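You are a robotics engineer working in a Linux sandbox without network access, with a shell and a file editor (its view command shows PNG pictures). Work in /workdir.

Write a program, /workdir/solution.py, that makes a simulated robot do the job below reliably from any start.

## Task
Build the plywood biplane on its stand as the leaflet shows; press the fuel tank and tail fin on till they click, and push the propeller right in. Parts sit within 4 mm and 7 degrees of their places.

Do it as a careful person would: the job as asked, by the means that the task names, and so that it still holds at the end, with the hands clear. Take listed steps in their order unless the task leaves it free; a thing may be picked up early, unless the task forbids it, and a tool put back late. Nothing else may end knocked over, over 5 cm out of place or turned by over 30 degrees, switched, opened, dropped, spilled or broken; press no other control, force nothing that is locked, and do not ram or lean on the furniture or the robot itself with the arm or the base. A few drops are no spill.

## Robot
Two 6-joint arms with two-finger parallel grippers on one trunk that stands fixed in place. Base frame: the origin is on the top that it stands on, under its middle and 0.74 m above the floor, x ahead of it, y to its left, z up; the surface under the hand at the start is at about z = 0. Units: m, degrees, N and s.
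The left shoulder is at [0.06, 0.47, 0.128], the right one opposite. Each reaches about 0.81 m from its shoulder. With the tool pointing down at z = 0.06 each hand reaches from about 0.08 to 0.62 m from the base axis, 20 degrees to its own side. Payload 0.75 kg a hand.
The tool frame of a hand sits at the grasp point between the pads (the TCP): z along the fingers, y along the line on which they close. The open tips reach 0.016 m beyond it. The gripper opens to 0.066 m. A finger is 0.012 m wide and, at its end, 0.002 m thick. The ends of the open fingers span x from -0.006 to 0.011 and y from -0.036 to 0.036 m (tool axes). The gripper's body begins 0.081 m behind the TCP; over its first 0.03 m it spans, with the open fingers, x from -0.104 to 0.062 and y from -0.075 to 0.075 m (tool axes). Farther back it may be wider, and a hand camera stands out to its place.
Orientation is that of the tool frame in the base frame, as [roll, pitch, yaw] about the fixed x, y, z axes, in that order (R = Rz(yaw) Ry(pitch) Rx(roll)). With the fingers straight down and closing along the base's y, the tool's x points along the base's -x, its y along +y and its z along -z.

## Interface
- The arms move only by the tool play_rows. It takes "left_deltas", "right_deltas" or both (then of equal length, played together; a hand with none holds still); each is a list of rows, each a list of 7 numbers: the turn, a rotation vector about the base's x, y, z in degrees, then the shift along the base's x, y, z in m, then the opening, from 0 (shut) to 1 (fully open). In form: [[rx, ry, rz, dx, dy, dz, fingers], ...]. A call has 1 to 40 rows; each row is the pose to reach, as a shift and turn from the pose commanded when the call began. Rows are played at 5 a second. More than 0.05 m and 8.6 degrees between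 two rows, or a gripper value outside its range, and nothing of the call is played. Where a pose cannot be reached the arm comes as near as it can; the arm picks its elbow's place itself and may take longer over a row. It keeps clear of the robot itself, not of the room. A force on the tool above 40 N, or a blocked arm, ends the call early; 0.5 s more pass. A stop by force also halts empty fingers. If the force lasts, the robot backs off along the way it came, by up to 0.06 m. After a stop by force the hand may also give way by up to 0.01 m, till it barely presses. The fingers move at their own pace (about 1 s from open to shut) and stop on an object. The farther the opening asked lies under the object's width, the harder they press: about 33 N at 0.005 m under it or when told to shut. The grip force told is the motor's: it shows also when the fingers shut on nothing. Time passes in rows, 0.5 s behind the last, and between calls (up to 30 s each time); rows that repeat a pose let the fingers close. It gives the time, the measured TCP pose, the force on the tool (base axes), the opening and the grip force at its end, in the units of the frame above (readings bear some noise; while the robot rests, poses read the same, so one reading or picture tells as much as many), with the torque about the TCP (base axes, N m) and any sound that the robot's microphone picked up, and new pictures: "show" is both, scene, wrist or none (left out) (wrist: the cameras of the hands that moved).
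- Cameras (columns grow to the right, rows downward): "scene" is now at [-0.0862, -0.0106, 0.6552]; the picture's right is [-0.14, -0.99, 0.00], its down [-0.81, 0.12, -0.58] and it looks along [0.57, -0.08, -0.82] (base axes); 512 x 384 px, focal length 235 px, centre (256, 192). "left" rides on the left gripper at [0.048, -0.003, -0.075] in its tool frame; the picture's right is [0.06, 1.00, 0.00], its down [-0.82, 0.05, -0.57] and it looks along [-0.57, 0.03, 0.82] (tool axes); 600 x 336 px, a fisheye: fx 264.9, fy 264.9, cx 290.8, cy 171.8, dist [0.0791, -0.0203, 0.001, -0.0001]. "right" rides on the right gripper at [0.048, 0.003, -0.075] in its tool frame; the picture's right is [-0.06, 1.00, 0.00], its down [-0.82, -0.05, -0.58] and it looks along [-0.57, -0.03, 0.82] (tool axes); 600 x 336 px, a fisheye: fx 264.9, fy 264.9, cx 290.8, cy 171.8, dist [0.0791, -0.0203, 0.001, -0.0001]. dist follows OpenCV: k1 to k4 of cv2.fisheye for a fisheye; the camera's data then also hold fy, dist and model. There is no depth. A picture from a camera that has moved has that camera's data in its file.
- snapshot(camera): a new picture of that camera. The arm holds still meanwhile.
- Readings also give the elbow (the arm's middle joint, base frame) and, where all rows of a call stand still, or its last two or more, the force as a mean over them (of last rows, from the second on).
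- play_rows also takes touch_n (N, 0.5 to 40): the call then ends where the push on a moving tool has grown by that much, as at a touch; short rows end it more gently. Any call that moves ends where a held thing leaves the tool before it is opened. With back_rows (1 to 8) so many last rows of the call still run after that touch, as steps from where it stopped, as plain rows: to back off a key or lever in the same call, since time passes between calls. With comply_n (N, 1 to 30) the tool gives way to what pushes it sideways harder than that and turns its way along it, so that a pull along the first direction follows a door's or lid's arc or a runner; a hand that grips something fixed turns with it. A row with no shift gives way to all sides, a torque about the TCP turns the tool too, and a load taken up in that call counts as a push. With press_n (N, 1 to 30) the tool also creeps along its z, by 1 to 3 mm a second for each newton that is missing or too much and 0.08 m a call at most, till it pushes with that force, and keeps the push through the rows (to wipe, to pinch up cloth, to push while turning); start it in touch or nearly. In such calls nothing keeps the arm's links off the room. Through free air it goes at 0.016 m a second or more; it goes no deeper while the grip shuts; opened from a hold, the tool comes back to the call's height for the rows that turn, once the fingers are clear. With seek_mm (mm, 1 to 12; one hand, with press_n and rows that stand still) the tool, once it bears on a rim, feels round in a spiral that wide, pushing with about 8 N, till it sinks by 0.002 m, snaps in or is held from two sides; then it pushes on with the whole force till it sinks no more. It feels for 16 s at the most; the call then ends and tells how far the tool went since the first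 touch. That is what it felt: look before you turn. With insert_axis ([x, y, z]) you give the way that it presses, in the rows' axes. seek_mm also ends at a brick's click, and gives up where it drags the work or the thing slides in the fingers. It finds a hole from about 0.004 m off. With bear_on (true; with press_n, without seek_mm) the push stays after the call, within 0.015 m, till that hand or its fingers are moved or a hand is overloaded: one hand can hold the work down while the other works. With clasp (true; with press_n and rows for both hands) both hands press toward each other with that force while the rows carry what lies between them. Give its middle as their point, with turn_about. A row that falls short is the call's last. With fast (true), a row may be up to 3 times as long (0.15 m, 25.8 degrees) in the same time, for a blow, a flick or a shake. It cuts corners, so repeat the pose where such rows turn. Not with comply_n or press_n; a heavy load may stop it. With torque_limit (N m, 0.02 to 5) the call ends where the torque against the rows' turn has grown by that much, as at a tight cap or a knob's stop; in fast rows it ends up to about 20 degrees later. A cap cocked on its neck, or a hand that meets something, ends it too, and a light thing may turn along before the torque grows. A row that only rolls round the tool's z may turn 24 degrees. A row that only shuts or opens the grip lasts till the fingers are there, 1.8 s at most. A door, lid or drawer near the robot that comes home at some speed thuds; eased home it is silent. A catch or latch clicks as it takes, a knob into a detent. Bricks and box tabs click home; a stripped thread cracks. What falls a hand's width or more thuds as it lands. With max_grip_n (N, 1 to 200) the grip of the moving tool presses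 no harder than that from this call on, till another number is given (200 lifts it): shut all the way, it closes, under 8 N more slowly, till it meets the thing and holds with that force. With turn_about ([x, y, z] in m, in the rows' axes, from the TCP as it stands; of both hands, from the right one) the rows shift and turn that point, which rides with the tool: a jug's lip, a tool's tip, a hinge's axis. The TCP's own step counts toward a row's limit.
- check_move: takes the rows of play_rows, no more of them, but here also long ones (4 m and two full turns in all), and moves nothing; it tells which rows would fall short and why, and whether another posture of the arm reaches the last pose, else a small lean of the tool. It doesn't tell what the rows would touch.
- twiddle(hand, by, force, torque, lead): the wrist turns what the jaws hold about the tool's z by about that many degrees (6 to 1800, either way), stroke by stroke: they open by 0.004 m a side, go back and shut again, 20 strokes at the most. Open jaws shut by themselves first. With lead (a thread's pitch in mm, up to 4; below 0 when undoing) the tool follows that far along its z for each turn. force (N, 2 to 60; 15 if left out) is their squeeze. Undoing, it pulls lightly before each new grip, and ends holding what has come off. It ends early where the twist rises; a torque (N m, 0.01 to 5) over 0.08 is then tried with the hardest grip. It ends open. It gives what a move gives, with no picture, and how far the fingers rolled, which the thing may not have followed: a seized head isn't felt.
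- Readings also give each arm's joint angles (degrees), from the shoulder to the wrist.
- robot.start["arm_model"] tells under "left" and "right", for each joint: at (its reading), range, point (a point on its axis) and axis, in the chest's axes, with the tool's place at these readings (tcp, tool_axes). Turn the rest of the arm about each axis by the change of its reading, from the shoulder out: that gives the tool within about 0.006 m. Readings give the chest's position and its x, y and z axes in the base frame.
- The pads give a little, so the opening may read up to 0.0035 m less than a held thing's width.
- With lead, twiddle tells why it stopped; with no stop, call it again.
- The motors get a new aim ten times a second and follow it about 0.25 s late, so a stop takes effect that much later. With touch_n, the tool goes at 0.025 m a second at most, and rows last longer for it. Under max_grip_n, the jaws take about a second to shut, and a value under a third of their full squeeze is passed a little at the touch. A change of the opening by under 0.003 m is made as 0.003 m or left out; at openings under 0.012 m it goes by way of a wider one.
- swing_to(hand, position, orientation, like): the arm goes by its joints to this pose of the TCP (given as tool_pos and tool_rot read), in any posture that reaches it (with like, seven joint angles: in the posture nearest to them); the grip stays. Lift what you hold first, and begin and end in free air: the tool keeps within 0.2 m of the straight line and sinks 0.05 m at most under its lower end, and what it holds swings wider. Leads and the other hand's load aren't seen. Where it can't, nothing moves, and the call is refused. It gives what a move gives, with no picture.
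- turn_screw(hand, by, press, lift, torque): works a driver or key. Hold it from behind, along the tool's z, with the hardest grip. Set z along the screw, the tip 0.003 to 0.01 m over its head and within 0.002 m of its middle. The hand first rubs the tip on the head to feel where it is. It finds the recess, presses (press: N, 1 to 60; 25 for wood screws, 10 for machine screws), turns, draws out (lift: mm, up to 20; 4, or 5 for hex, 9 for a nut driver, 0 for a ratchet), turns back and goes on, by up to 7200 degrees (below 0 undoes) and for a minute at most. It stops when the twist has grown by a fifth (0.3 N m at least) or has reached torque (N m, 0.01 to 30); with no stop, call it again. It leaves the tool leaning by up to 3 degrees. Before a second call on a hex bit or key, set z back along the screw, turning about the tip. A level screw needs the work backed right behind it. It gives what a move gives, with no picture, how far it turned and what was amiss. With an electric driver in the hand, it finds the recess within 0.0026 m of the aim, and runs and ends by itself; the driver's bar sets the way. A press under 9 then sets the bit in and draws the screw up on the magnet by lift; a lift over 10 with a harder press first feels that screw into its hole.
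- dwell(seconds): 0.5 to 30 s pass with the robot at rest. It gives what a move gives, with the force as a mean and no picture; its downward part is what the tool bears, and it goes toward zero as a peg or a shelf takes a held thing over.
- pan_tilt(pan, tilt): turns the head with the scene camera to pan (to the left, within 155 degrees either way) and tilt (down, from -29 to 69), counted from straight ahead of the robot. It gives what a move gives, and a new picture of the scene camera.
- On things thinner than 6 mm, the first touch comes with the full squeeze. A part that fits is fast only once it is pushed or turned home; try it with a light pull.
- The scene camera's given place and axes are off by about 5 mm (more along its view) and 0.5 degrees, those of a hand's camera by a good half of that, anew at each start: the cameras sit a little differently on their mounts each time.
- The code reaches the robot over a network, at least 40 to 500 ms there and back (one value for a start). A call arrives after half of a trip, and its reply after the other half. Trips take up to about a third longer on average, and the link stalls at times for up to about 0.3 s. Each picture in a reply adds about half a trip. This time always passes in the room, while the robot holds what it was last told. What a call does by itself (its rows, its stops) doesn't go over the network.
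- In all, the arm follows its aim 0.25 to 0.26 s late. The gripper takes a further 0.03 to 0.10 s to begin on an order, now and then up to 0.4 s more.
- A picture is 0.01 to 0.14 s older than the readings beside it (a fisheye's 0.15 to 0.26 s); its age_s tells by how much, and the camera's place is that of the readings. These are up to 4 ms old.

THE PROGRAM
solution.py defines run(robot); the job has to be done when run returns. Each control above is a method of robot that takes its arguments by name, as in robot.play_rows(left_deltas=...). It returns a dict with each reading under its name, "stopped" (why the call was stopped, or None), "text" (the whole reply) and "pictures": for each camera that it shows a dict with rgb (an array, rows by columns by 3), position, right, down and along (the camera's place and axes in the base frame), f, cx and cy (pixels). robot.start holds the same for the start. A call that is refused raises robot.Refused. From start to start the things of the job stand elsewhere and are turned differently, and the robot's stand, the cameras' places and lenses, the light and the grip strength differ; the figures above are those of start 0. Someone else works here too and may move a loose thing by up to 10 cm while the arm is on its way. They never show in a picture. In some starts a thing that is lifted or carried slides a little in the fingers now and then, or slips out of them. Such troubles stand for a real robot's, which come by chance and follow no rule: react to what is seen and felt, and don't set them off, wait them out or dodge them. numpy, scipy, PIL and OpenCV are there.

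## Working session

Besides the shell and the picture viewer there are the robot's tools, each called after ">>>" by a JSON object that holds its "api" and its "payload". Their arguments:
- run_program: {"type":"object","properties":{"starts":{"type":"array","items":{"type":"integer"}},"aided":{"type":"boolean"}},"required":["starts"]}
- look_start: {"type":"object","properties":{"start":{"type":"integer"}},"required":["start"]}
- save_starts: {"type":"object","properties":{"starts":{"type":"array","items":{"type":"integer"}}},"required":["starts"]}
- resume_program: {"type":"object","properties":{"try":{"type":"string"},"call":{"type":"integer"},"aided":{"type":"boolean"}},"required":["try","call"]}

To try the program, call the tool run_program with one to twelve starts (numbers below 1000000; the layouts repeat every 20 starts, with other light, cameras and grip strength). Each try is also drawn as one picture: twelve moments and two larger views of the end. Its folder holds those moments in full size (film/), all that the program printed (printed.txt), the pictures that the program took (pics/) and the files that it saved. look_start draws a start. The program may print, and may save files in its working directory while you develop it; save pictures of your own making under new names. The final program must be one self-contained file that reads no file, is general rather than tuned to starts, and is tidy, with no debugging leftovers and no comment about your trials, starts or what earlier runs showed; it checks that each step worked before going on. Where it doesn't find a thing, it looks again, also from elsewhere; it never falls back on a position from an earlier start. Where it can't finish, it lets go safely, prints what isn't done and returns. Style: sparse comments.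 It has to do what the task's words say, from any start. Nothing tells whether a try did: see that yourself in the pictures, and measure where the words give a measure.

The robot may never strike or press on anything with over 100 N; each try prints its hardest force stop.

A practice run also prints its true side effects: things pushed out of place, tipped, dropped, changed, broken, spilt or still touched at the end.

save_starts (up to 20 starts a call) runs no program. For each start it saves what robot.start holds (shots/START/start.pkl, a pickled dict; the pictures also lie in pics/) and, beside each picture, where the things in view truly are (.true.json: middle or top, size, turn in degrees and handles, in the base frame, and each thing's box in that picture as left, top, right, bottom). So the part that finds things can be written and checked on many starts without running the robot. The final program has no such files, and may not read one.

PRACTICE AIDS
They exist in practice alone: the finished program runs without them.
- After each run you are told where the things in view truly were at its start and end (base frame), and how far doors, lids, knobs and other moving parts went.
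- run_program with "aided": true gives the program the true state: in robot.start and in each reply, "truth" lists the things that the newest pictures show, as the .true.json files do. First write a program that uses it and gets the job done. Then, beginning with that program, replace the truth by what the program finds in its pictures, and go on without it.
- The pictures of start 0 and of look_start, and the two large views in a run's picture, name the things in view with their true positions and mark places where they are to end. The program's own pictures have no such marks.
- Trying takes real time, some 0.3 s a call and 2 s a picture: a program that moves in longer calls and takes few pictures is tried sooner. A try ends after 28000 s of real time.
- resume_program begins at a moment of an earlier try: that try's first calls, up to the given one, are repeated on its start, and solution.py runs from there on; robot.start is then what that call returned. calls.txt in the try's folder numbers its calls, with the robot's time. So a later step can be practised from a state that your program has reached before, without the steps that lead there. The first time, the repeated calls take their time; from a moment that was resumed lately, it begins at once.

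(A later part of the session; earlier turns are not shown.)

```bash
cd /workdir && cat src/e_arm.py src/f_rig.py
```

```text
from d_world import *
# ---------------------------------------------------------------- arms

OFFSET = np.array([.8, .5, .5, 1.2, 1., 4.]) * DEG
YIELD = np.array([.001, .06, .08, .4, .4, .001]) * DEG
PLAY = np.array([.08, .07, .1, .2, .2, .3]) * DEG


class Arm(Thing):
    """An arm, with what its joints are off by: always, under their load, and just now."""

    def __init__(self, world, side, reply):
        self.side, self.error, self.q, self.held, self.grip, self.looks = side, np.zeros(18), None, None, None, 0
        super().__init__(world, side, None, np.diag(np.r_[OFFSET, YIELD, PLAY] ** 2))
        self.read(reply)
        self.camera = Camera(world, 'camera', inv(self.tool) @ Camera.stated(reply['pictures'][side]), spread(2.5, .35), self)

    def read(self, reply):
        self.tool = pose(Rotation.from_euler('xyz', reply[self.side + '_tool_rot'], degrees=True).as_matrix(), reply[self.side + '_tool_pos'])
        self.width, self.force = reply[self.side + '_width'], np.array(reply[self.side + '_contact_force'])
        q, P = ik(self.side, self.tool), self.world.cov
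        if self.q is not None:
            keep, k = np.exp(-abs(q - self.q) / (4 * DEG) - norm(q - self.q) / (30 * DEG)), np.arange(12, 18) + self.at.start
            self.error[12:] *= keep
            P[k] *= keep[:, None]
            P[:, k] *= keep
            P[k, k] += (1 - keep ** 2) * PLAY ** 2
        self.q, self.load = q, gravity_torques(self.side, q)
        self.correct(0)

    def correct(self, x):
        self.error += x
        self.bias = self.error[:6] + self.error[6:12] * self.load + self.error[12:]
        self.T, self.points, self.axes = chain(self.side, self.q + self.bias)

    def jacobian(self):
        J, joints = np.zeros((6, len(self.world.cov))), np.c_[np.cross(self.points, self.axes), self.axes].T
        J[:, self.at] = np.c_[joints, joints * self.load, joints]
        return J

    def bodies(self):
        return hand(self.T, self.width)

    def empty(self):
        return self.held is None or self.width < self.grip.width - 4.5 * MM

    def marks(self, camera):
        return self.bodies()[:2] if camera is self.camera and self.looks < 3 and self.width > .06 else []


def hand(T, width):
    return [(FINGERS[0], shifted(T, T[:3, 1] * width / 2)), (FINGERS[1], shifted(T, -T[:3, 1] * width / 2)), (PALM, T)]
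from e_arm import *
# ---------------------------------------------------------------- moving

WIDEST, FRONT = .066, .65
SAG = np.array([0, -.145, -.15, 0, 0, 0]) * DEG
FRICTION = np.array([.3, .6, .5, .25, .25, .35]) * DEG
STIFFNESS = np.array([43, 170, 170, 40, 30, 11])
SIGNS = np.array(np.meshgrid(1, *[[1, -1]] * 5)).reshape(6, -1).T
PARKED = np.array([28, -8, 97, 0, 91, 28]) * DEG
POLE = Shape(Hull([(x - .4 * z * .3, y, z) for x, y in disc(52, 8, 0) for z in (0, 600)], 'grey'), step=30 * MM)
FOOT = Shape(Prism('z', 0, 22, [disc(108, 8, 0)], 'dark', 'dark', True), Prism('z', 0, 190, [disc(72, 8, 0)], 'dark', 'dark', True), step=30 * MM)
FEET = [(FOOT, pose(p=s * [1, 1, 0])) for s in SHOULDER.values()]
GUARD = Shape(Prism('z', 0, 108, [disc(116, 16, 0)], 'dark', 'dark', True), step=30 * MM)
FIXTURES, GUARDS = FEET + [(POLE, pose())], [(GUARD, T) for _, T in FEET]


def limbs(side, q):
    """Centres of balls, 45 mm in radius, along the arm."""
    T, points, _ = chain(side, q)
    u = np.linspace(0, 1, 7)[:, None]
    return np.vstack([points[1] + (points[2] - points[1]) * u[3:], points[2] + (points[3] - points[2]) * u[1:], points[3] + T[:3, 2] * .05])


def reachable(q, slack=0.):
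    return bool((q > LOWEST - slack).all() and (q < HIGHEST + slack).all())


class Rig:
    def __init__(self, robot):
        self.robot, self.world, self.wall, self.clicks, self.boldness = robot, World(), .545, 0, 0
        self.arms = [Arm(self.world, side, robot.start) for side in ('left', 'right')]
        self.stated = Camera.stated(robot.start['pictures']['scene'])
        self.head = Camera(self.world, 'head', self.stated, spread(5, .5))
        for arm in self.arms:
            arm.command, arm.opening, arm.trim = None, arm.width, np.zeros(6)

    def other(self, arm):
        return self.arms[arm is self.arms[0]]

    def call(self, control, **arguments):
        reply = getattr(self.robot, control)(**arguments)
        for arm in self.arms:
            if arm.side + '_tool_pos' in reply:
                arm.read(reply)
        self.clicks += any(sound in reply['text'].partition('heard')[2] for sound in ('snap', 'click'))
        return reply

    def look(self, arm, *focus):
        picture = Picture(self.call('snapshot', camera=arm.side)['pictures'][arm.side], arm.camera)
        self.world.observe(picture, focus)
        arm.looks += arm.seen
        return picture

    def look_round(self, pan, tilt):
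        data = self.call('pan_tilt', pan=pan, tilt=tilt)['pictures']['scene']
        self.head.T, self.stated = Camera.stated(data) @ inv(self.stated) @ self.head.T, Camera.stated(data)
        self.head.loosen(spread(1.5, .2))
        picture = Picture(data, self.head)
        self.world.observe(picture)
        return picture

    def aim(self, arm, q):
        """The joint angles to command so that the arm truly comes to rest at q."""
        load = gravity_torques(arm.side, q)
        return q - arm.error[:6] - arm.error[6:12] * load - arm.error[12:] + SAG * load + arm.trim

    def anchor(self, arm):
        """The arm's command; if that isn't known, it gets one where it stands."""
        if arm.command is None:
            T = fk(arm.side, self.aim(arm, arm.q + arm.bias))
            self.call('swing_to', hand=arm.side, position=T[:3, 3].tolist(),
                      orientation=Rotation.from_matrix(T[:3, :3]).as_euler('xyz', degrees=True).tolist())
            arm.command = T
        return arm.command

    def play(self, moves):
        """Commands each arm's list of poses in turn."""
        rows, last = [], [self.anchor(arm) for arm in moves]
        for poses in zip(*moves.values()):
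            steps = [between(A, B) for A, B in zip(last, poses)]
            n = int(max(max(norm(d[:3]) / .048, norm(d[3:]) / (8.3 * DEG)) for d in steps)) + 1
            rows += [[nudged(A, d * (k + 1) / n) for A, d in zip(last, steps)] for k in range(n)]
            last = poses
        for k in range(0, len(rows), 40):
            deltas = {}
            for arm, poses in zip(moves, zip(*rows[k:k + 40])):
                steps = np.array([between(arm.command, T) for T in poses])
                deltas[arm.side + '_deltas'] = np.c_[steps[:, 3:] / DEG, steps[:, :3], [arm.opening / WIDEST] * len(poses)].tolist()
                arm.command = poses[-1]
            reply = self.call('play_rows', **deltas, show='none')
            if reply['stopped'] or any('out of reach' in key for key in reply):
                for arm in moves:
                    arm.command = arm.tool if reply['stopped'] else None
                raise Trouble('a move ended early: %s' % (reply['stopped'] or 'out of reach'))

    def fingers(self, arm, opening):
        arm.opening = min(opening, WIDEST)
        for _ in range(3 * (abs(arm.width - arm.opening) > 1.5 * MM)):
            width = arm.width
            self.play({arm: [self.anchor(arm)] * 3})
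            if abs(arm.width - arm.opening) < 1.5 * MM or abs(arm.width - width) < .3 * MM:
                break

    def commands(self, arm, poses, point=PAD, pushes=None, tail=6):
        """Commands that lead the tool through true poses, with a point of it pushing with the given forces.

        Moving joints are led by their friction, and the others are shaken by as much so that they don't stick.
        """
        last, rows, n = arm.q + arm.bias, [], len(poses) + tail
        for k in range(n):
            i = min(k, len(poses) - 1)
            q = ik(arm.side, poses[i])
            T, points, axes = chain(arm.side, q)
            J = np.cross(axes, apply(T, point) - points)
            if k == 0:
                signs = SIGNS[norm((SIGNS * FRICTION) @ J, axis=1).argmin()]
            moving, last = np.clip((q - last) / (.5 * FRICTION), -1, 1), q
            shake = 1.2 * signs * (-1) ** (k // 2) * min(1, (n - 1 - k) / max(tail / 2, 1))
            strain = 0 if pushes is None else J @ pushes[i] / STIFFNESS
            rows.append(fk(arm.side, self.aim(arm, q) + strain + FRICTION * (.7 * moving + (1 - abs(moving)) * shake)))
        return rows

    def follow(self, arm, poses, point=PAD, pushes=None, tail=6):
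        self.play({arm: self.commands(arm, poses, point, pushes, tail)})

    def glide(self, arm, T, speed=.025, tail=2):
        start, d = arm.pose(), between(arm.pose(), T)
        n = int(max(norm(d[:3]), norm(d[3:]) * .1) / speed * 5) + 1
        self.follow(arm, [nudged(start, d * (k + 1) / n) for k in range(n)], tail=tail)

    def settle(self, arm, T, tolerance, point=PAD, tries=3):
        """Comes to rest with a point of the tool within the tolerance, if it can."""
        for _ in range(tries):
            self.glide(arm, T, tail=10)
            arm.trim = np.clip(arm.trim + .2 * (ik(arm.side, T) - arm.q - arm.bias), -.4 * DEG, .4 * DEG)
            if norm(apply(arm.pose(), point) - apply(T, point)) < tolerance:
                break

    def room(self, arm, q, obstacles, limit, width=None, load=None, partner=None):
        """The least gap, up to the limit, between an arm with its load and all else."""
        T, balls = fk(arm.side, q), limbs(arm.side, q)
        own = hand(T, arm.width if width is None else width) + ([(load[0], T @ load[1])] if load else [])
        corners = np.vstack([apply(B, s.corners) for s, B in own])
        far = np.maximum(corners.max(0), balls.max(0) + .045)
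        limit = min(limit, corners[:, 2].min(), balls[:, 2].min() - .045, 4 * (self.wall - far[1]), FRONT - far[0])
        if partner is not None:
            its = limbs(self.other(arm).side, partner)
            limit = min(limit, norm(balls[:, None] - its, axis=2).min() - .09, norm(corners[:, None] - its, axis=2).min() - .045)
        for shape, B in obstacles:
            if shape.hi[2] > .1 or shape is PALM:
                limit = min(limit, shape.nearest(apply(inv(B), balls), limit + .045) - .045)
        return gap(own, obstacles + FIXTURES, gap(own[:3], GUARDS, limit - self.boldness) + self.boldness)

    def route(self, arm, goal):
        """Joint angles from here to the goal that keep clear of everything."""
        other = self.other(arm)
        obstacles, load = self.world.bodies(arm, arm.held), arm.held and (arm.held.shape, arm.held.T)
        start = arm.q + arm.bias

        def room(q, limit):
            return self.room(arm, q, obstacles, limit, load=load, partner=other.q)

        def steps(a, b):
            d = between(fk(arm.side, a), fk(arm.side, b))
            n = int(max(norm(d[:3]) / .02, abs(b - a).max() / (4 * DEG))) + 1
            return [a + (b - a) * (k + 1) / n for k in range(n)]

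        ends = [(fk(arm.side, q), room(q, .02)) for q in (start, goal)]

        def free(path, margin):
            for k in np.random.default_rng(0).permutation(len(path)):
                T = fk(arm.side, path[k])
                need = min(margin, *(g - 2 * MM + 6 * margin * max(norm(between(E, T) * [1, 1, 1, .1, .1, .1]) - .025, 0) for E, g in ends))
                if room(path[k], need + MM) < need:
                    return False
            return True

        def away(q, up, back):
            moved = ik(arm.side, shifted(fk(arm.side, q) @ pose(p=-back * Z), up * Z))
            return moved if reachable(moved) and abs(moved - q).max() < 50 * DEG else q - np.array([0, 2.2, -.7, 0, 0, 0]) * (up + back)

        rng = np.random.default_rng(1)
        steps_off = [(0, 0), (.03, 0), (0, .04), (.07, 0), (.04, .06), (.12, 0), (.08, .1), (.19, 0)]
        plans = [[away(start, *a), away(goal, *b)] for a, b in sorted(((a, b) for a in steps_off for b in steps_off), key=np.sum)]
        for _ in range(80):
            via = np.clip((start + goal) / 2 + rng.normal(size=6) * [.3, .3, .4, .3, .4, .7] - [0, .3, 0, 0, 0, 0], LOWEST, HIGHEST)
            plans.append([away(start, *rng.uniform(0, .08, 2)), via, away(goal, *rng.uniform(0, .08, 2))])
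        for margin in (.025, .012, .004):
            for vias in plans:
                nodes = [start, *vias, goal]
                path = [q for a, b in zip(nodes, nodes[1:]) for q in steps(a, b)]
                if all(reachable(q, 8 * DEG) for q in vias) and free(path, margin):
                    return path
        raise Trouble('no free way for the %s arm' % arm.side)

    def travel(self, arm, T):
        path = self.route(arm, ik(arm.side, T))
        rows = path[:3] + path[3:-4:2] + path[3:][-4:] + path[-1:] * 2
        self.play({arm: [fk(arm.side, self.aim(arm, q)) for q in rows]})

    def park(self, arm):
        q = PARKED * (1 if arm.side == 'right' else [-1, 1, 1, 1, 1, -1])
        if abs(arm.q + arm.bias - q).max() > 6 * DEG:
            self.travel(arm, fk(arm.side, q))
```

```bash
cd /workdir && cat src/g_plan.py
```

```text
from f_rig import *
# ---------------------------------------------------------------- grips

class Part:
    """Where a part goes on the stand, on what, and how; and where it can be gripped.

    Its mouth is the middle of the joint's leading face, of the given size; it slides on by its depth.
    A site is (axis along which the fingers close, width, middle, cost of fitting the part with that grip).
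    Its spot is (point, axes along which the fingertips may be open, opening) for pressing it down.
    """

    def __init__(self, place, on, depth, mouth, size, male, spot, sites, alike=(pose(),), axes=np.eye(3)):
        self.place, self.depth, self.size = pose(p=np.array(place) * MM), depth * MM, np.array(size) * MM
        self.mouth, self.on, self.male, self.sites, self.alike = pose(axes, np.array(mouth) * MM), on, male, sites, alike
        self.out, self.spot = axes[:, 2], spot


def wing_sites(chord):
    return [(Y, chord, (x, 0, z), abs(x) / 20 + abs(z - 3) / 4) for x in (0, -25, 25, -55, 55) for z in (.7, 3, 5.3)]


def likes(height=None, ends=True):
    """The turns that leave a part looking the same: end for end, and upside down."""
    return [A @ B for A in (pose(), pose(rz(np.pi)))[:1 + ends] for B in [pose()] + ([pose(ry(np.pi), height * MM * Z)] if height else [])]


PARTS = {
    'undercarriage': Part((0, -26, 8), 'stand', 12, (0, 0, 0), (24, 6), True, ((0, 0, 71), (X, Y), 0),
                          [(X, 6, (0, 0, 60), 0), (Y, 20, (0, 0, 60), .5), (X, 30, (0, 0, 49), .3), (Y, 36, (0, 0, 49), .3),
                           (Y, 6, (0, 0, 20), 1), (Y, 6, (23, 0, 30), 2), (Y, 6, (-23, 0, 30), 2)], likes()),
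    'lower wing': Part((0, -26, 60), 'undercarriage', 19, (0, 0, 0), (6, 19), False, ((0, 0, 6), (X,), 18), wing_sites(42), likes(6)),
    'fuselage': Part((0, 2.9, 66), 'undercarriage', 13, (0, -28.9, 0), (6, 19), False, ((0, 9, 25.7), (X, Y), 0),
                     [(X, 18.5, (0, y, z), abs(y + 25) / 25) for y, z in ((-62, 22), (-29, 24), (-10, 22), (10, 17), (35, 20))] + [(X, 6, (0, -28.9, 46), .7)]),
    'strut': Part((78, -26, 60), 'lower wing', 6, (0, 0, 0), (6, 25), True, ((0, 0, 64), (Y,), 0),
                  [(X, 6, (0, 0, 54), .5), (Y, 36, (0, 0, 52), .3), (X, 6, (0, 0, 32), 0), (Y, 36, (0, 0, 12), .3), (X, 6, (0, 0, 10), 3)], likes(64)),
    'upper wing': Part((0, -26, 118), 'fuselage', 18, (0, 0, 0), (6, 19), False, ((0, 0, 6), (X,), 22), wing_sites(48), likes(6)),
    'tank': Part((0, -26, 124), 'fuselage', 12, (0, 0, 0), (6, 19), False, ((0, 0, 12.8), (Y,), 26),
                 [(X, 20, (0, y, z), abs(y) / 9) for y in (0, -9, 9) for z in (4.3, 8.5)] + [(Y, 36, (0, 0, z), .3) for z in (4.3, 8.5)]
                 + [(Z, 12.8, (0, y, 6.4), 9) for y in (-12, 12)], likes(12.8)),
    'tailplane': Part((0, 71, 91.7), 'fuselage', 18, (0, 0, 0), (6, 15), False, ((0, 0, 6), (X,), 16),
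                      [(Y, 34, (0, 0, z), 0) for z in (.7, 5.3)] + [(Z, 6, (x, 9, 3), 3) for x in (-28, 28)], likes(6, False)),
    'fin': Part((0, 72.2, 97.7), 'fuselage', 12, (0, -1.2, 0), (6, 15), False, ((0, 5.5, 41.8), (Y,), 0),
                [(X, 6, (0, 2, 21.5), 0), (Y, 28, (0, -1.2, 8.5), .3), (X, 16, (0, -1.2, 8.5), .3), (X, 6, (0, 7, 33), 1)]),
    'propeller': Part((0, -75, 75), 'fuselage', 22, (0, 17, 10), (5, 5), True, None,
                      [(Y, 6, (x, -8.5, 10), abs(x) / 12 - 1.5) for x in (-19, 19, -32, 32)] + [(Z, 16, (x, -8.5, 10), 1) for x in (-22, 22)]
                      + [(Z, 15, (0, -12.5, 10), 1)], likes(20, False), rx(np.pi / 2)),
}
SNAPPING = 'tank', 'fin'


class Grip:
    """A pose of the tool in a part's frame."""

    def __init__(self, T, width, cost):
        self.T, self.width, self.cost = T, width, cost
        self.opening = min(width + 16 * MM, WIDEST)


def backed(T, distance):
    return T @ pose(p=-distance * Z)


@functools.cache
def grips(name):
    found = []
    for axis, width, middle, cost in PARTS[name].sites:
        for angle in np.arange(-165, 181, 15):
            approach = turn(axis * angle * DEG) @ (X if axis is Z else -Z)
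            for side in (axis, -axis):
                R = np.c_[np.cross(side, approach), side, approach]
                grip = Grip(pose(R, np.array(middle) * MM - R @ PAD), width * MM, cost)
                hands = hand(grip.T, grip.width + 5 * MM) + hand(backed(grip.T, 12 * MM), grip.opening)[:2]
                if gap(hands, [(SHAPES[name], pose())], 2 * MM) >= 1.5 * MM:
                    found.append(grip)
    return found


def awkwardness(q):
    a = q / DEG
    return (max(55 - a[2], 0) / 25) ** 2 + (max(a[2] - 140, 0) / 20) ** 2 + (a[3] / 130) ** 2 + (max(35 - a[4], a[4] - 105, 0) / 18) ** 2 + (a[5] / 160) ** 4


def strain(arm, poses):
    """How awkward these poses are, one after the other; infinite if the arm can't take them."""
    qs = np.array([ik(arm.side, T) for T in poses])
    if not reachable(qs) or np.ptp(qs, axis=0).max() > 60 * DEG:
        return np.inf
    return max(awkwardness(q) for q in qs)


def tilted(part, corner, amount):
    """The part's pose, in its own frame, with one corner of the joint leading."""
    angles = np.where(part.size < 10 * MM, 10, 6) * corner * amount * DEG * (.7 if part is PARTS['upper wing'] else 1)
    pivot = part.mouth @ pose(p=np.r_[corner * part.size / 2, 0])
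    return pivot @ pose(turn([-angles[1], angles[0], 0])) @ inv(pivot)


CORNERS = np.array([(1, 1), (-1, -1), (1, -1), (-1, 1)])


class Planner:
    """Chooses arms and grips that take a part from where it is to its place."""

    def __init__(self, rig, thing, goal):
        self.rig, self.thing, self.goal, self.part = rig, thing, goal, PARTS[thing.name]
        self.obstacles, self.slack = rig.world.bodies(thing, *rig.arms), 2.5 * MM * (thing.parent in rig.arms)

    def cramp(self, arm, poses, width, least):
        room = .008
        for T in poses:
            room = self.rig.room(arm, ik(arm.side, T), self.obstacles, room, width)
            if room < least - self.slack:
                return np.inf
        return (1 - room / .008) ** 2 * 2

    def picking(self, arm, grip):
        T = self.thing.pose() @ grip.T
        cost = strain(arm, [T, backed(T, .05), shifted(T, .04 * Z)]) * .6 + (1 + T[2, 2]) * 1.5
        if cost == np.inf or T[2, 2] > .05:
            return np.inf
        return cost + self.cramp(arm, [T, backed(T, .02), backed(T, .05)], grip.opening, 1.2 * MM)

    def corners(self, arm, grip, goal):
        entry = goal @ pose(p=self.part.out * self.part.depth)
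        found = []
        for corner in CORNERS:
            T = entry @ tilted(self.part, corner, 1) @ grip.T
            cost = strain(arm, [T, goal @ grip.T, shifted(T, goal[:3, :3] @ self.part.out * .02)])
            if cost < np.inf:
                found.append((cost + self.cramp(arm, [T], grip.width, 2 * MM), corner))
        return sorted((f for f in found if f[0] < np.inf), key=lambda f: f[0])

    def seating(self, arm, grip, alike):
        """The cost of fitting the part with this grip, turned as one of its likes."""
        T = self.goal @ alike @ grip.T
        if T[2, 2] > .05 or strain(arm, [T, backed(T, .04)]) == np.inf:
            return np.inf
        middle = apply(alike @ grip.T, PAD) - self.part.mouth[:3, 3]
        cost = grip.cost + (1 + T[2, 2]) * 3 + 2 * (alike[2, 2] < 0)
        cost += self.cramp(arm, [T], grip.width + 5 * MM, .5 * MM)
        cost += cost < np.inf and self.cramp(arm, [backed(T, .015), backed(T, .04)], grip.width + 10 * MM, 2 * MM)
        corners = self.corners(arm, Grip(alike @ grip.T, grip.width, 0), self.goal) if cost < np.inf else []
        return cost + corners[0][0] + .2 * (4 - len(corners)) if corners else np.inf

    def best_seating(self, arm, grip):
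        return min(((self.seating(arm, grip, alike), alike) for alike in self.part.alike), key=lambda s: s[0])

    @staticmethod
    def apart(first, second):
        """Whether two hands can hold the part together, and come and go."""
        a, b = first.T, second.T
        if a[:3, 2] @ b[:3, 2] > .5:
            return False
        holding = hand(a, first.width), hand(b, second.width)
        moving = [hand(g.T, g.width + .012) + hand(backed(g.T, .02), g.width + .012) for g in (first, second)]
        return all(gap(x, y, .006) >= .005 for x, y in ((moving[0], holding[1]), (moving[1], holding[0])))

    def meeting(self, giver, first, second):
        """A pose of the part at which one hand can pass it to the other."""
        taker, rng = self.rig.other(giver), np.random.default_rng(0)
        across = unit(first.T[:3, 2] - second.T[:3, 2]) * (1 if giver.side == 'right' else -1)
        base = turn(unit(np.cross(across, Y)) * np.arccos(np.clip(across @ Y, -1, 1)))
        middle, options = (first.T[:3, 3] + second.T[:3, 3]) / 2, []
        for _ in range(500):
            R = turn(rng.normal(size=3) * .35) @ ry(rng.uniform(-np.pi, np.pi)) @ base
            spot = rng.uniform([.12, -.25, .07], [.42, .25, .26])
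            H = pose(R, spot - R @ middle)
            cost = strain(giver, [H @ first.T, backed(H @ first.T, .04)])
            cost += cost < np.inf and strain(taker, [H @ second.T, backed(H @ second.T, .05)])
            if cost < np.inf:
                options.append((cost * .5 + spot[2] * 6 + 1.5 * np.exp(-(norm(spot[:2] - self.goal[:2, 3]) / .13) ** 2), H))
        for cost, H in sorted(options, key=lambda o: o[0])[:60]:
            qs = [ik(giver.side, H @ first.T), ik(taker.side, H @ second.T)]
            if all(self.rig.room(arm, ik(arm.side, T), self.obstacles, .021, WIDEST, load, q) > .02 for arm, T, load, q in (
                    (giver, H @ first.T, (self.thing.shape, inv(first.T)), None), (giver, backed(H @ first.T, .05), None, qs[1]),
                    (taker, H @ second.T, None, None), (taker, backed(H @ second.T, .05), None, qs[0]))):
                return cost, H
        return np.inf, None

    def plan(self, avoid=()):
        """A list of (arm, grip, where the part is when that grip is taken)."""
        holder = self.thing.parent if self.thing.parent in self.rig.arms else None
        options = [(arm, grip) for arm in self.rig.arms for grip in grips(self.thing.name)]
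        if holder:
            starts = [(0, holder, Grip(inv(self.thing.T), holder.grip.width, holder.grip.cost))]
        else:
            starts = [(self.picking(arm, grip) + avoid.count((arm, grip)), arm, grip) for arm, grip in options]
        starts = sorted((s for s in starts if s[0] < np.inf), key=lambda s: s[0])
        plans = [(cost + self.best_seating(arm, grip)[0], [(arm, grip, None)]) for cost, arm, grip in starts]
        best = min(plans, key=lambda p: p[0], default=(np.inf, None))
        if best[0] > 7 and starts:
            ends = sorted(((self.best_seating(arm, grip)[0], arm, grip) for arm, grip in options), key=lambda e: e[0])
            ends = [e for e in ends if e[0] < np.inf]
            pairs = sorted(((a[0] + b[0] + 3, a, b) for a in starts for b in ends if a[1] is not b[1]), key=lambda p: p[0])
            tried = 0
            for cost, (_, giver, first), (_, taker, second) in pairs[:1500]:
                if cost + 1.5 > best[0] or tried > 25:
                    break
                if self.apart(first, second):
                    tried += 1
                    extra, H = self.meeting(giver, first, second)
                    if cost + extra < best[0]:
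                        best = cost + extra, [(giver, first, None), (taker, second, H)]
            if best[0] == np.inf:
                best = self.there_and_back(starts, ends)
        if best[0] == np.inf:
            raise Trouble('no way to bring the %s to its place' % self.thing.name)
        self.cost = best[0]
        return best[1]

    def there_and_back(self, starts, ends):
        tried = 0
        for _, arm, first in starts[:8]:
            for second in sorted(grips(self.thing.name), key=lambda g: g.T[:3, 2] @ first.T[:3, 2]):
                if tried < 40 and self.apart(first, second):
                    for _, _, third in itertools.islice((e for e in ends[:80] if e[1] is arm and self.apart(second, e[2])), 2):
                        tried += 1
                        there, back = self.meeting(arm, first, second), self.meeting(self.rig.other(arm), second, third)
                        if there[0] + back[0] < np.inf:
                            return 20, [(arm, first, None), (self.rig.other(arm), second, there[1]), (arm, third, back[1])]
        return np.inf, None
```

```bash
cd /workdir && cat src/h_find.py
```

```text
from g_plan import *
# ---------------------------------------------------------------- finding things

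STEPS = ['undercarriage', 'lower wing', 'fuselage', 'strut', 'strut', 'upper wing', 'tank', 'tailplane', 'fin', 'propeller']
HEAD_POSES = [(0, 55), (12, 62), (-25, 50), (25, 50)]
SIGHT = unit(np.array([-.36, 0, .93]))
ANY_WAY = [unit(np.array(v, float)) for v in itertools.product((-1, 0, 1), repeat=3) if any(v)]


def holder(name, x, y, z, yaw=0):
    return name, pose(rz(yaw * DEG), np.array([x, y, z]) * MM)


HOLDERS = {'wing board': [holder('upper wing', 0, 68, 25), holder('lower wing', 0, -5, 25), holder('tailplane', -72, -76, 25)],
           'fuselage board': [holder('strut', 16.5, -46, 4), holder('strut', 54.5, -46, 4), holder('propeller', 90.5, -30, 33, 90),
                              holder('fuselage', -15.4, 52, 16, -90), holder('undercarriage', -66, -48, 4)]}


def upright(up):
    return rx(np.pi) if up @ Z < -.99 else turn(unit(np.cross(up, Z)) * np.arccos(up @ Z))


@functools.cache
def rests(name):
    """The ways up, in its own axes, in which a part can lie on a level top."""
    shape = SHAPES[name]
    points = np.random.default_rng(0).uniform(shape.lo, shape.hi, (4000, 3))
    middle = points[np.min([piece.distance(points) for piece in shape.pieces], 0) < 0].mean(0)
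    hull, found = ConvexHull(shape.corners), []
    normals, heights = hull.equations[:, :3], -hull.equations @ np.r_[middle, 1]
    for k in np.argsort(heights):
        rise = heights - heights[k] * (normals @ normals[k])
        if rise.min() > -1e-5 and (rise > .012 * MM)[normals @ normals[k] < .9999].all() and all(-normals[k] @ up < .9 for up in found):
            found.append(-normals[k])
    return found


class Search:
    """Where a picture differs from what is known, and how a missing thing would explain that."""

    def __init__(self, picture, world):
        self.picture, self.world, self.cargo = picture, world, []
        self.cost = np.minimum(picture.table[Picture.index(picture.image)], 7).astype(np.float32)
        self.update()

    def laden(self, name, T):
        return [(SHAPES[name], T)] + [(shape, T @ B) for shape, B in self.cargo]

    def update(self):
        self.view, self.known = self.picture.camera.pose(), self.world.bodies() + FEET
        (w, h), eye = self.picture.size, self.view[:3, 3]
        uv = np.stack(np.meshgrid(np.arange(1., w + 1, 3), np.arange(1., h + 1, 3)), -1)
        rays = self.picture.rays(uv).reshape(-1, 3) @ self.view[:3, :3].T
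        far, body, _, material, _ = cast(self.known, eye, rays)
        self.ground = (eye + rays * far[:, None]).reshape(*uv.shape[:2], 3)
        valid = ((self.ground[..., :2] > self.world.mat[0]) & (self.ground[..., :2] < self.world.mat[1])).all(-1) & self.picture.within(uv, 0)
        low = np.array([s.hi[2] < .1 and s not in (*FINGERS, PALM) for s, _ in self.known] + [True])[body]
        valid &= (norm(self.ground, axis=-1) > .06) & (low & (far < (1.2 if self.picture.lens is None else .42))).reshape(valid.shape)

        def full(mask):
            return np.kron(mask.reshape(valid.shape).astype(np.uint8), np.ones((3, 3), np.uint8))[:h, :w]

        usual = np.full((h, w), 7, np.float32)
        for m in np.unique(material):
            usual = np.where(cv2.dilate(full(material == m), np.ones((5, 5))), np.minimum(usual, self.cost[..., m]), usual)
        self.evidence = usual[..., None] - self.cost - .7
        # On a grey board a white thing shows by its edges alone.
        light, size = np.log(self.picture.image.mean(2) + 8), 5 if self.picture.lens is None else 15
        board = cv2.erode(full(material == GREY), np.ones((5 + size // 3,) * 2))
        busy = (abs(cv2.GaussianBlur(light, (0, 0), .8) - cv2.GaussianBlur(light, (0, 0), 1.8)) > .014) * board
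        busy = cv2.morphologyEx(busy, cv2.MORPH_CLOSE, cv2.getStructuringElement(cv2.MORPH_ELLIPSE, (size, size)))
        bright = light > cv2.GaussianBlur(light * board, (0, 0), 3 * size) / (cv2.GaussianBlur(board * 1., (0, 0), 3 * size) + 1e-6) + .13
        self.evidence[..., WHITE] = np.where(board, cv2.erode(busy, np.ones((2, 2))) * (2.7 + 3 * bright) - 1, self.evidence[..., WHITE])
        self.evidence *= full(valid)[..., None]

    def blobs(self, shape):
        main = [m for m in shape.materials if MATERIALS[m] not in ('dark', 'edge')]
        worth = (self.evidence[..., shape.materials].max(-1) > 1.5).astype(np.uint8)
        count, labels, boxes, middles = cv2.connectedComponentsWithStats(cv2.morphologyEx(worth, cv2.MORPH_CLOSE, np.ones((3, 3))))
        strength = np.maximum(self.evidence[..., main].max(-1).ravel() - 1.5, 0)
        total, mass = np.bincount(labels.ravel(), strength > 0, count), np.bincount(labels.ravel(), strength, count)
        found = []
        for k in np.argsort(-mass[1:])[:12] + 1:
            u, v = middles[k].astype(int) // 3
            point = self.ground[v, u]
            share = total[k] * (norm(point - self.view[:3, 3]) / self.picture.f) ** 2 / shape.area
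            if share > .03 and point[0] < .55 and point[2] < .15:
                found.append((abs(np.log(share / .5)) - np.log(mass[k] / total[k]), point, boxes[k, :4]))
        return [f[1:] for f in sorted(found, key=lambda f: f[0])[:4]]

    def guesses(self, name, point, box, ups):
        """Slides the thing's silhouettes over one blob."""
        shape, eye, half = SHAPES[name], self.view[:3, 3], 14 if name in PARTS else 22
        ahead = unit(point - eye)
        right = unit(np.cross(ahead, self.view[:3, 1]))
        axes = np.array([right, np.cross(ahead, right), ahead])
        pitch = shape.radius / half / (norm(point - eye) - .02)
        reach = half + int(min(max(box[2:]) / 2 / self.picture.f / pitch, 50)) + 3

        def fan(n):
            d = np.stack([*np.meshgrid(*[np.arange(-n, n + 1) * pitch] * 2), np.ones((2 * n + 1,) * 2)], -1) @ axes
            return d / norm(d, axis=-1, keepdims=True)

        wide, narrow = fan(reach), fan(half).reshape(-1, 3)
        uv = self.picture.project(wide @ self.view[:3, :3]).astype(np.float32)
        blur = max(pitch * self.picture.f * .4, .3)
        maps = {m: cv2.remap(cv2.GaussianBlur(self.evidence[..., m], (0, 0), blur), uv[..., 0], uv[..., 1], cv2.INTER_LINEAR)
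                for s, _ in self.laden(name, pose()) for m in s.materials}
        found = []
        for up in ups:
            for yaw in np.arange(0, 360, 20 if shape.radius < .04 else 10):
                R = rz(yaw * DEG) @ upright(up)
                height = shape.mid @ R[2] + (point[2] - (shape.corners @ R[2]).min() if name in PARTS else 0)

                def placed(d):
                    return pose(R, eye + d * (height - eye[2]) / min(d[2], -.05) - R @ shape.mid)

                _, body, _, material, _ = cast(self.laden(name, placed(ahead)), eye, narrow, floor=False)
                material = np.where(body >= 0, material, -1).reshape(2 * half + 1, -1)
                score = sum(cv2.matchTemplate(maps[m], (material == m).astype(np.float32), cv2.TM_CCORR) for m in maps)
                v, u = np.unravel_index(score.argmax(), score.shape)
                found.append((score[v, u] * (pitch * self.picture.f) ** 2, placed(wide[v + half, u + half])))
        return found

    def agreement(self, name, T, rays=3000):
        """The evidence under the thing's silhouette, in all and on average, and how much of it is in view."""
        own = self.laden(name, T)
        uv = self.picture.project(apply(inv(self.view) @ T, SHAPES[name].skin))
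        lo, hi = np.maximum(uv.min(0), 0), np.minimum(uv.max(0), self.picture.size - 1)
        step = max(1, np.sqrt(np.prod(np.maximum(hi - lo, 0)) / rays))
        grid = np.stack(np.meshgrid(np.arange(lo[0], hi[0], step), np.arange(lo[1], hi[1], step)), -1).reshape(-1, 2).round()
        _, body, _, material, _ = cast(own + self.known, self.view[:3, 3], self.picture.rays(grid) @ self.view[:3, :3].T)
        mine = (body >= 0) & (body < len(own))
        u, v = grid[mine].astype(int).T
        evidence = self.evidence[v, u, material[mine]].sum()
        return evidence * step ** 2, evidence / max(len(u), 1), self.picture.within(uv, 0).mean()

    def candidates(self, name, ups, hunches=()):
        shape, tried, results = SHAPES[name], [], []
        guesses = [g for point, box in self.blobs(shape) for g in self.guesses(name, point, box, ups)]
        guesses = sorted(guesses + [(self.agreement(name, T, 500)[0] * 1.3, T) for T in hunches], key=lambda g: -g[0])
        for score, T in guesses[:150]:
            corners = np.vstack([apply(B, s.corners) for s, B in self.laden(name, T)])
            if score <= max(.4 * guesses[0][0], 0) or len(tried) >= (10 if max([0] + [r[0] for r in results]) > .8 else 30):
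                break
            if any(norm(corners[::2, None] - other, axis=2).min(1).max() < min(.3 * shape.radius, .025) for other in tried):
                continue
            tried.append(corners)
            free = np.array([1, 1, 1] if name in PARTS else [.02, .02, 1])
            for k in (1, .4):
                centre = apply(T, shape.mid)
                cov = spread(free[::-1].clip(None, 1)[[0, 0, 2]] * shape.radius * 70 * k, free * min(.3 / shape.radius + 2, 13) * k)
                ray = unit(centre - self.view[:3, 3])
                cov[:3, :3] += np.outer(ray, ray) * (.012 * k * free[0]) ** 2
                fit = Fit(self.picture, self.laden(name, T), self.known, centre, cov)
                T = nudged(pose(p=centre), fit.motion) @ pose(p=-centre) @ T
                if fit.support < .25:
                    break
            results.append((fit.support, *self.agreement(name, T), T, fit))
        return results


class Finder:
    """Keeps track of the things of the job."""

    def __init__(self, rig):
        self.rig, self.world = rig, rig.world
        self.furniture = {name: self.missing(name) for name in ('stand', 'wing board', 'fuselage board', 'leaflet')}
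        self.parts = [self.missing(name) for name in STEPS]

    def missing(self, name):
        thing = Thing(self.world, name, pose(), spread(1, 1))
        thing.found = False
        return thing

    def identify(self, thing, search, ups, hunches=(), least=.55):
        """Takes the best fitting of the search's candidates for the thing, if one is good enough."""
        search.cargo = [(p.shape, inv(thing.pose()) @ p.pose()) for p in self.parts if p.found and p.on(thing)]
        if not thing.T[:3, 3].any():
            search.cargo = [(SHAPES[name], T) for name, T in HOLDERS.get(thing.name, [])[:3]]
        found = [c for c in search.candidates(thing.name, ups, hunches)
                 if c[0] > least and c[2] > .3 and c[3] > .6 and -.015 < apply(c[4], thing.shape.corners)[:, 2].min() < .15]
        if not found:
            return False
        *_, T, fit = max(found, key=lambda c: c[0] ** 2 * c[1])
        thing.reset(T, spread(30, 20) if thing in self.parts else spread(np.array([30, 30, .1]), np.array([.1, .1, 10])))
        thing.found = thing.seen = True
        G = self.world.relation(thing, search.picture.camera, thing.centre())
        self.world.constrain(G, np.zeros(6), np.linalg.inv(fit.information / 4 + np.linalg.inv(spread(15, 10))))
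        search.update()
        return True

    def fill(self, board):
        """Supposes that the parts which are still missing are in the board's holders."""
        supposed = []
        for name, T in HOLDERS.get(board.name, []):
            thing = next((p for p in self.parts if p.name == name and not p.found), None)
            if thing and gap([(thing.shape, board.pose() @ T)], [b for p in self.parts for b in p.bodies()], MM) >= MM:
                thing.reset(T, spread(np.array([1, 1, .4]), np.array([.5, .5, .8])), board)
                thing.found = True
                supposed.append(thing)
        return supposed

    def find_furniture(self, picture):
        lost = [t for t in self.furniture.values() if not t.seen and (t.name != 'leaflet' or not t.found)]
        before = [(t.found, t.T) for t in lost]
        for thing in lost:
            thing.found = False
        search = Search(picture, self.world) if lost else None
        for thing, (found, T) in zip(lost, before):
            if thing.name == 'leaflet':
                self.identify(thing, search, [], [pose(rz(a * DEG), (x, y, 0)) for x in np.arange(.47, .67, .03)
                                                  for y in np.arange(-.24, .25, .04) for a in (-105, -90, -75)])
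            elif self.identify(thing, search, [Z], [T] * found):
                if not found and self.fill(thing):
                    search.update()
            else:
                thing.found = found

    def measure_mat(self, picture):
        """The wall on the left stands no nearer than the mat's edge."""
        search = Search(picture, self.world)
        mat = cv2.morphologyEx((search.cost[1::3, 1::3, MAT] < 3).astype(np.uint8), cv2.MORPH_OPEN, np.ones((2, 2)))
        ground = search.ground[:mat.shape[0], :mat.shape[1]][mat > 0]
        ground = ground[(ground[:, 0] > .15) & (ground[:, 0] < .6) & (abs(ground[:, 1]) < .9) & (ground[:, 2] < MM)]
        if len(ground) > 300:
            right, left = np.percentile(ground[:, 1], [.5, 99.5])
            self.rig.wall, self.world.mat[:, 1] = max(self.rig.wall, left - .01), (min(right + .01, -.5), max(left - .02, .5))

    def survey(self):
        rig = self.rig
        for arm in rig.arms:
            self.world.observe(Picture(rig.robot.start['pictures'][arm.side], arm.camera))
        self.find_furniture(Picture(rig.robot.start['pictures']['scene'], rig.head))
        for pan, tilt in HEAD_POSES:
            self.clear_view()
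            picture = rig.look_round(pan, tilt)
            self.find_furniture(picture)
            self.measure_mat(picture)
            if all(t.found for t in self.furniture.values()):
                break
        for name in ('fuselage board', 'wing board', 'stand'):
            board = self.furniture[name]
            if not board.found:
                raise Trouble('the %s is not to be seen' % name)
            held = [p for p in self.parts if p.parent is board]
            self.inspect(board, *held, distance=.25)
            for part in held:
                part.found = part.seen
        for part in self.parts:
            if not part.found:
                self.search(part)

    def clear_view(self):
        for arm in self.rig.arms:
            self.rig.park(arm)

    def viewpoint(self, points, distance, arms, visited, thing=None):
        """An arm, and a pose from which its camera has a good view of the points."""
        rig, options, centre = self.rig, [], points.mean(0)
        for arm in arms:
            eye = arm.camera.T[:3, 3]
            for yaw, lean in itertools.product(range(0, 360, 15), (0, 15, 30, 45)):
                R = rz(yaw * DEG) @ DOWN @ ry(-lean * DEG)
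                T = pose(R, centre - R @ (eye + SIGHT * distance))
                cost = strain(arm, [T]) * .7 + abs(lean - 15) / 40 + norm(ik(arm.side, T) - arm.q) * .3
                options.append((cost + sum(3 * np.exp(-(norm(apply(T, eye) - v) / distance * 1.5) ** 2) for v in visited), arm, T))
        best, others = (np.inf, None, None), self.world.bodies(thing, *rig.arms)
        for cost, arm, T in sorted(options, key=lambda o: o[0]):
            if cost >= best[0]:
                break
            eye = apply(T, arm.camera.T[:3, 3])
            far = norm(points - eye, axis=1)
            cost += 4 * (cast(others, eye, (points - eye) / far[:, None])[0] < far - 3 * MM).mean()
            if cost < best[0] and rig.room(arm, ik(arm.side, T), others + (thing.bodies() if thing else []), .021, WIDEST) > .02:
                best = cost, arm, T
        if best[1] is None:
            raise Trouble('no place to look from')
        return best[1:]

    def go_and_see(self, points, distance, visited, thing=None):
        rig = self.rig
        arm, T = self.viewpoint(points, distance, [a for a in rig.arms if not a.held], visited, thing)
        rig.park(rig.other(arm))
        rig.travel(arm, T)
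        rig.fingers(arm, WIDEST)
        visited.append(arm.camera.pose()[:3, 3])
        return arm

    def inspect(self, thing, *others, distance=.17, visited=None):
        """Looks closely at a thing where it is thought to be."""
        arm = self.go_and_see(apply(thing.pose(), thing.shape.skin[::5]), distance, [] if visited is None else visited, thing)
        return self.rig.look(arm, thing, *others)

    def rest(self, thing):
        """A loose part touches what is under it."""
        points = apply(thing.pose(), thing.shape.corners)
        under = [b for t in self.furniture.values() for b in t.bodies()]
        height = np.min([points[:, 2]] + [s.pieces[0].distance(apply(inv(T), points)) for s, T in under], 0)
        if abs(height.min()) < 8 * MM:
            G = about(-points[height.argmin()])[2:3] @ thing.jacobian()
            self.world.constrain(G, -height.min(keepdims=True), np.eye(1) * (.7 * MM) ** 2)
            up = max((thing.pose()[:3, :3] @ up for up in rests(thing.name)), key=lambda up: up[2])
            if up[2] > np.cos(10 * DEG) and gap(thing.bodies(), self.world.bodies(thing), 3 * MM) > 2 * MM:
                self.world.constrain(thing.jacobian()[3:5], np.cross(up, Z)[:2], np.eye(2) * (.7 * DEG) ** 2)

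    def recognise(self, thing, picture, visited):
        """Searches a close picture for a part, and confirms it from another side."""
        search = Search(picture, self.world)
        if not (self.identify(thing, search, rests(thing.name), least=.7) or self.identify(thing, search, ANY_WAY, least=.5)):
            return False
        self.rest(thing)
        for _ in range(3):
            picture = self.inspect(thing, distance=.11 + thing.shape.radius, visited=visited)
            if thing.seen and thing.fit.support > .65:
                self.rest(thing)
                return True
            thing.found = False
            if not self.identify(thing, Search(picture, self.world), rests(thing.name) + ANY_WAY, [thing.pose()], .5):
                break
        thing.found = False
        return False

    def look_over(self):
        self.clear_view()
        for pan, tilt in HEAD_POSES:
            self.find_furniture(self.rig.look_round(pan, tilt))
            if all(t.seen for t in self.furniture.values() if t.name != 'leaflet'):
                break

    def locate(self, thing):
        """Looks for a part where it was, then there again if what it lay on has been moved, then all over."""
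        for _ in range(thing.found * (1 + (thing.parent is not None))):
            self.inspect(thing)
            if thing.seen:
                return
            if thing.parent is not None:
                self.look_over()
        self.search(thing)

    def search(self, thing):
        """Finds a part: where the head sees something of its colour, or else by going over the table."""
        last, visited = thing.centre() if thing.T[:3, 3].any() else self.furniture['wing board'].centre(), []
        thing.found = False
        for pan, tilt in HEAD_POSES[:2]:
            self.clear_view()
            picture = self.rig.look_round(pan, tilt)
            self.find_furniture(picture)
            for point, _ in Search(picture, self.world).blobs(thing.shape)[:3]:
                if self.search_at(thing, point, visited):
                    return
        for point in sorted(np.array(list(itertools.product((.12, .27, .42), np.arange(-.52, .5, .165), [0]))), key=lambda p: norm(p - last)):
            if self.search_at(thing, point, visited):
                return
        raise Trouble('the %s is not to be found' % thing.name)

    def search_at(self, thing, point, visited):
        try:
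            arm = self.go_and_see(np.array([point + .01 * Z]), .21, visited)
            return self.recognise(thing, self.rig.look(arm), visited)
        except Trouble:
            thing.found = False
            return False
```

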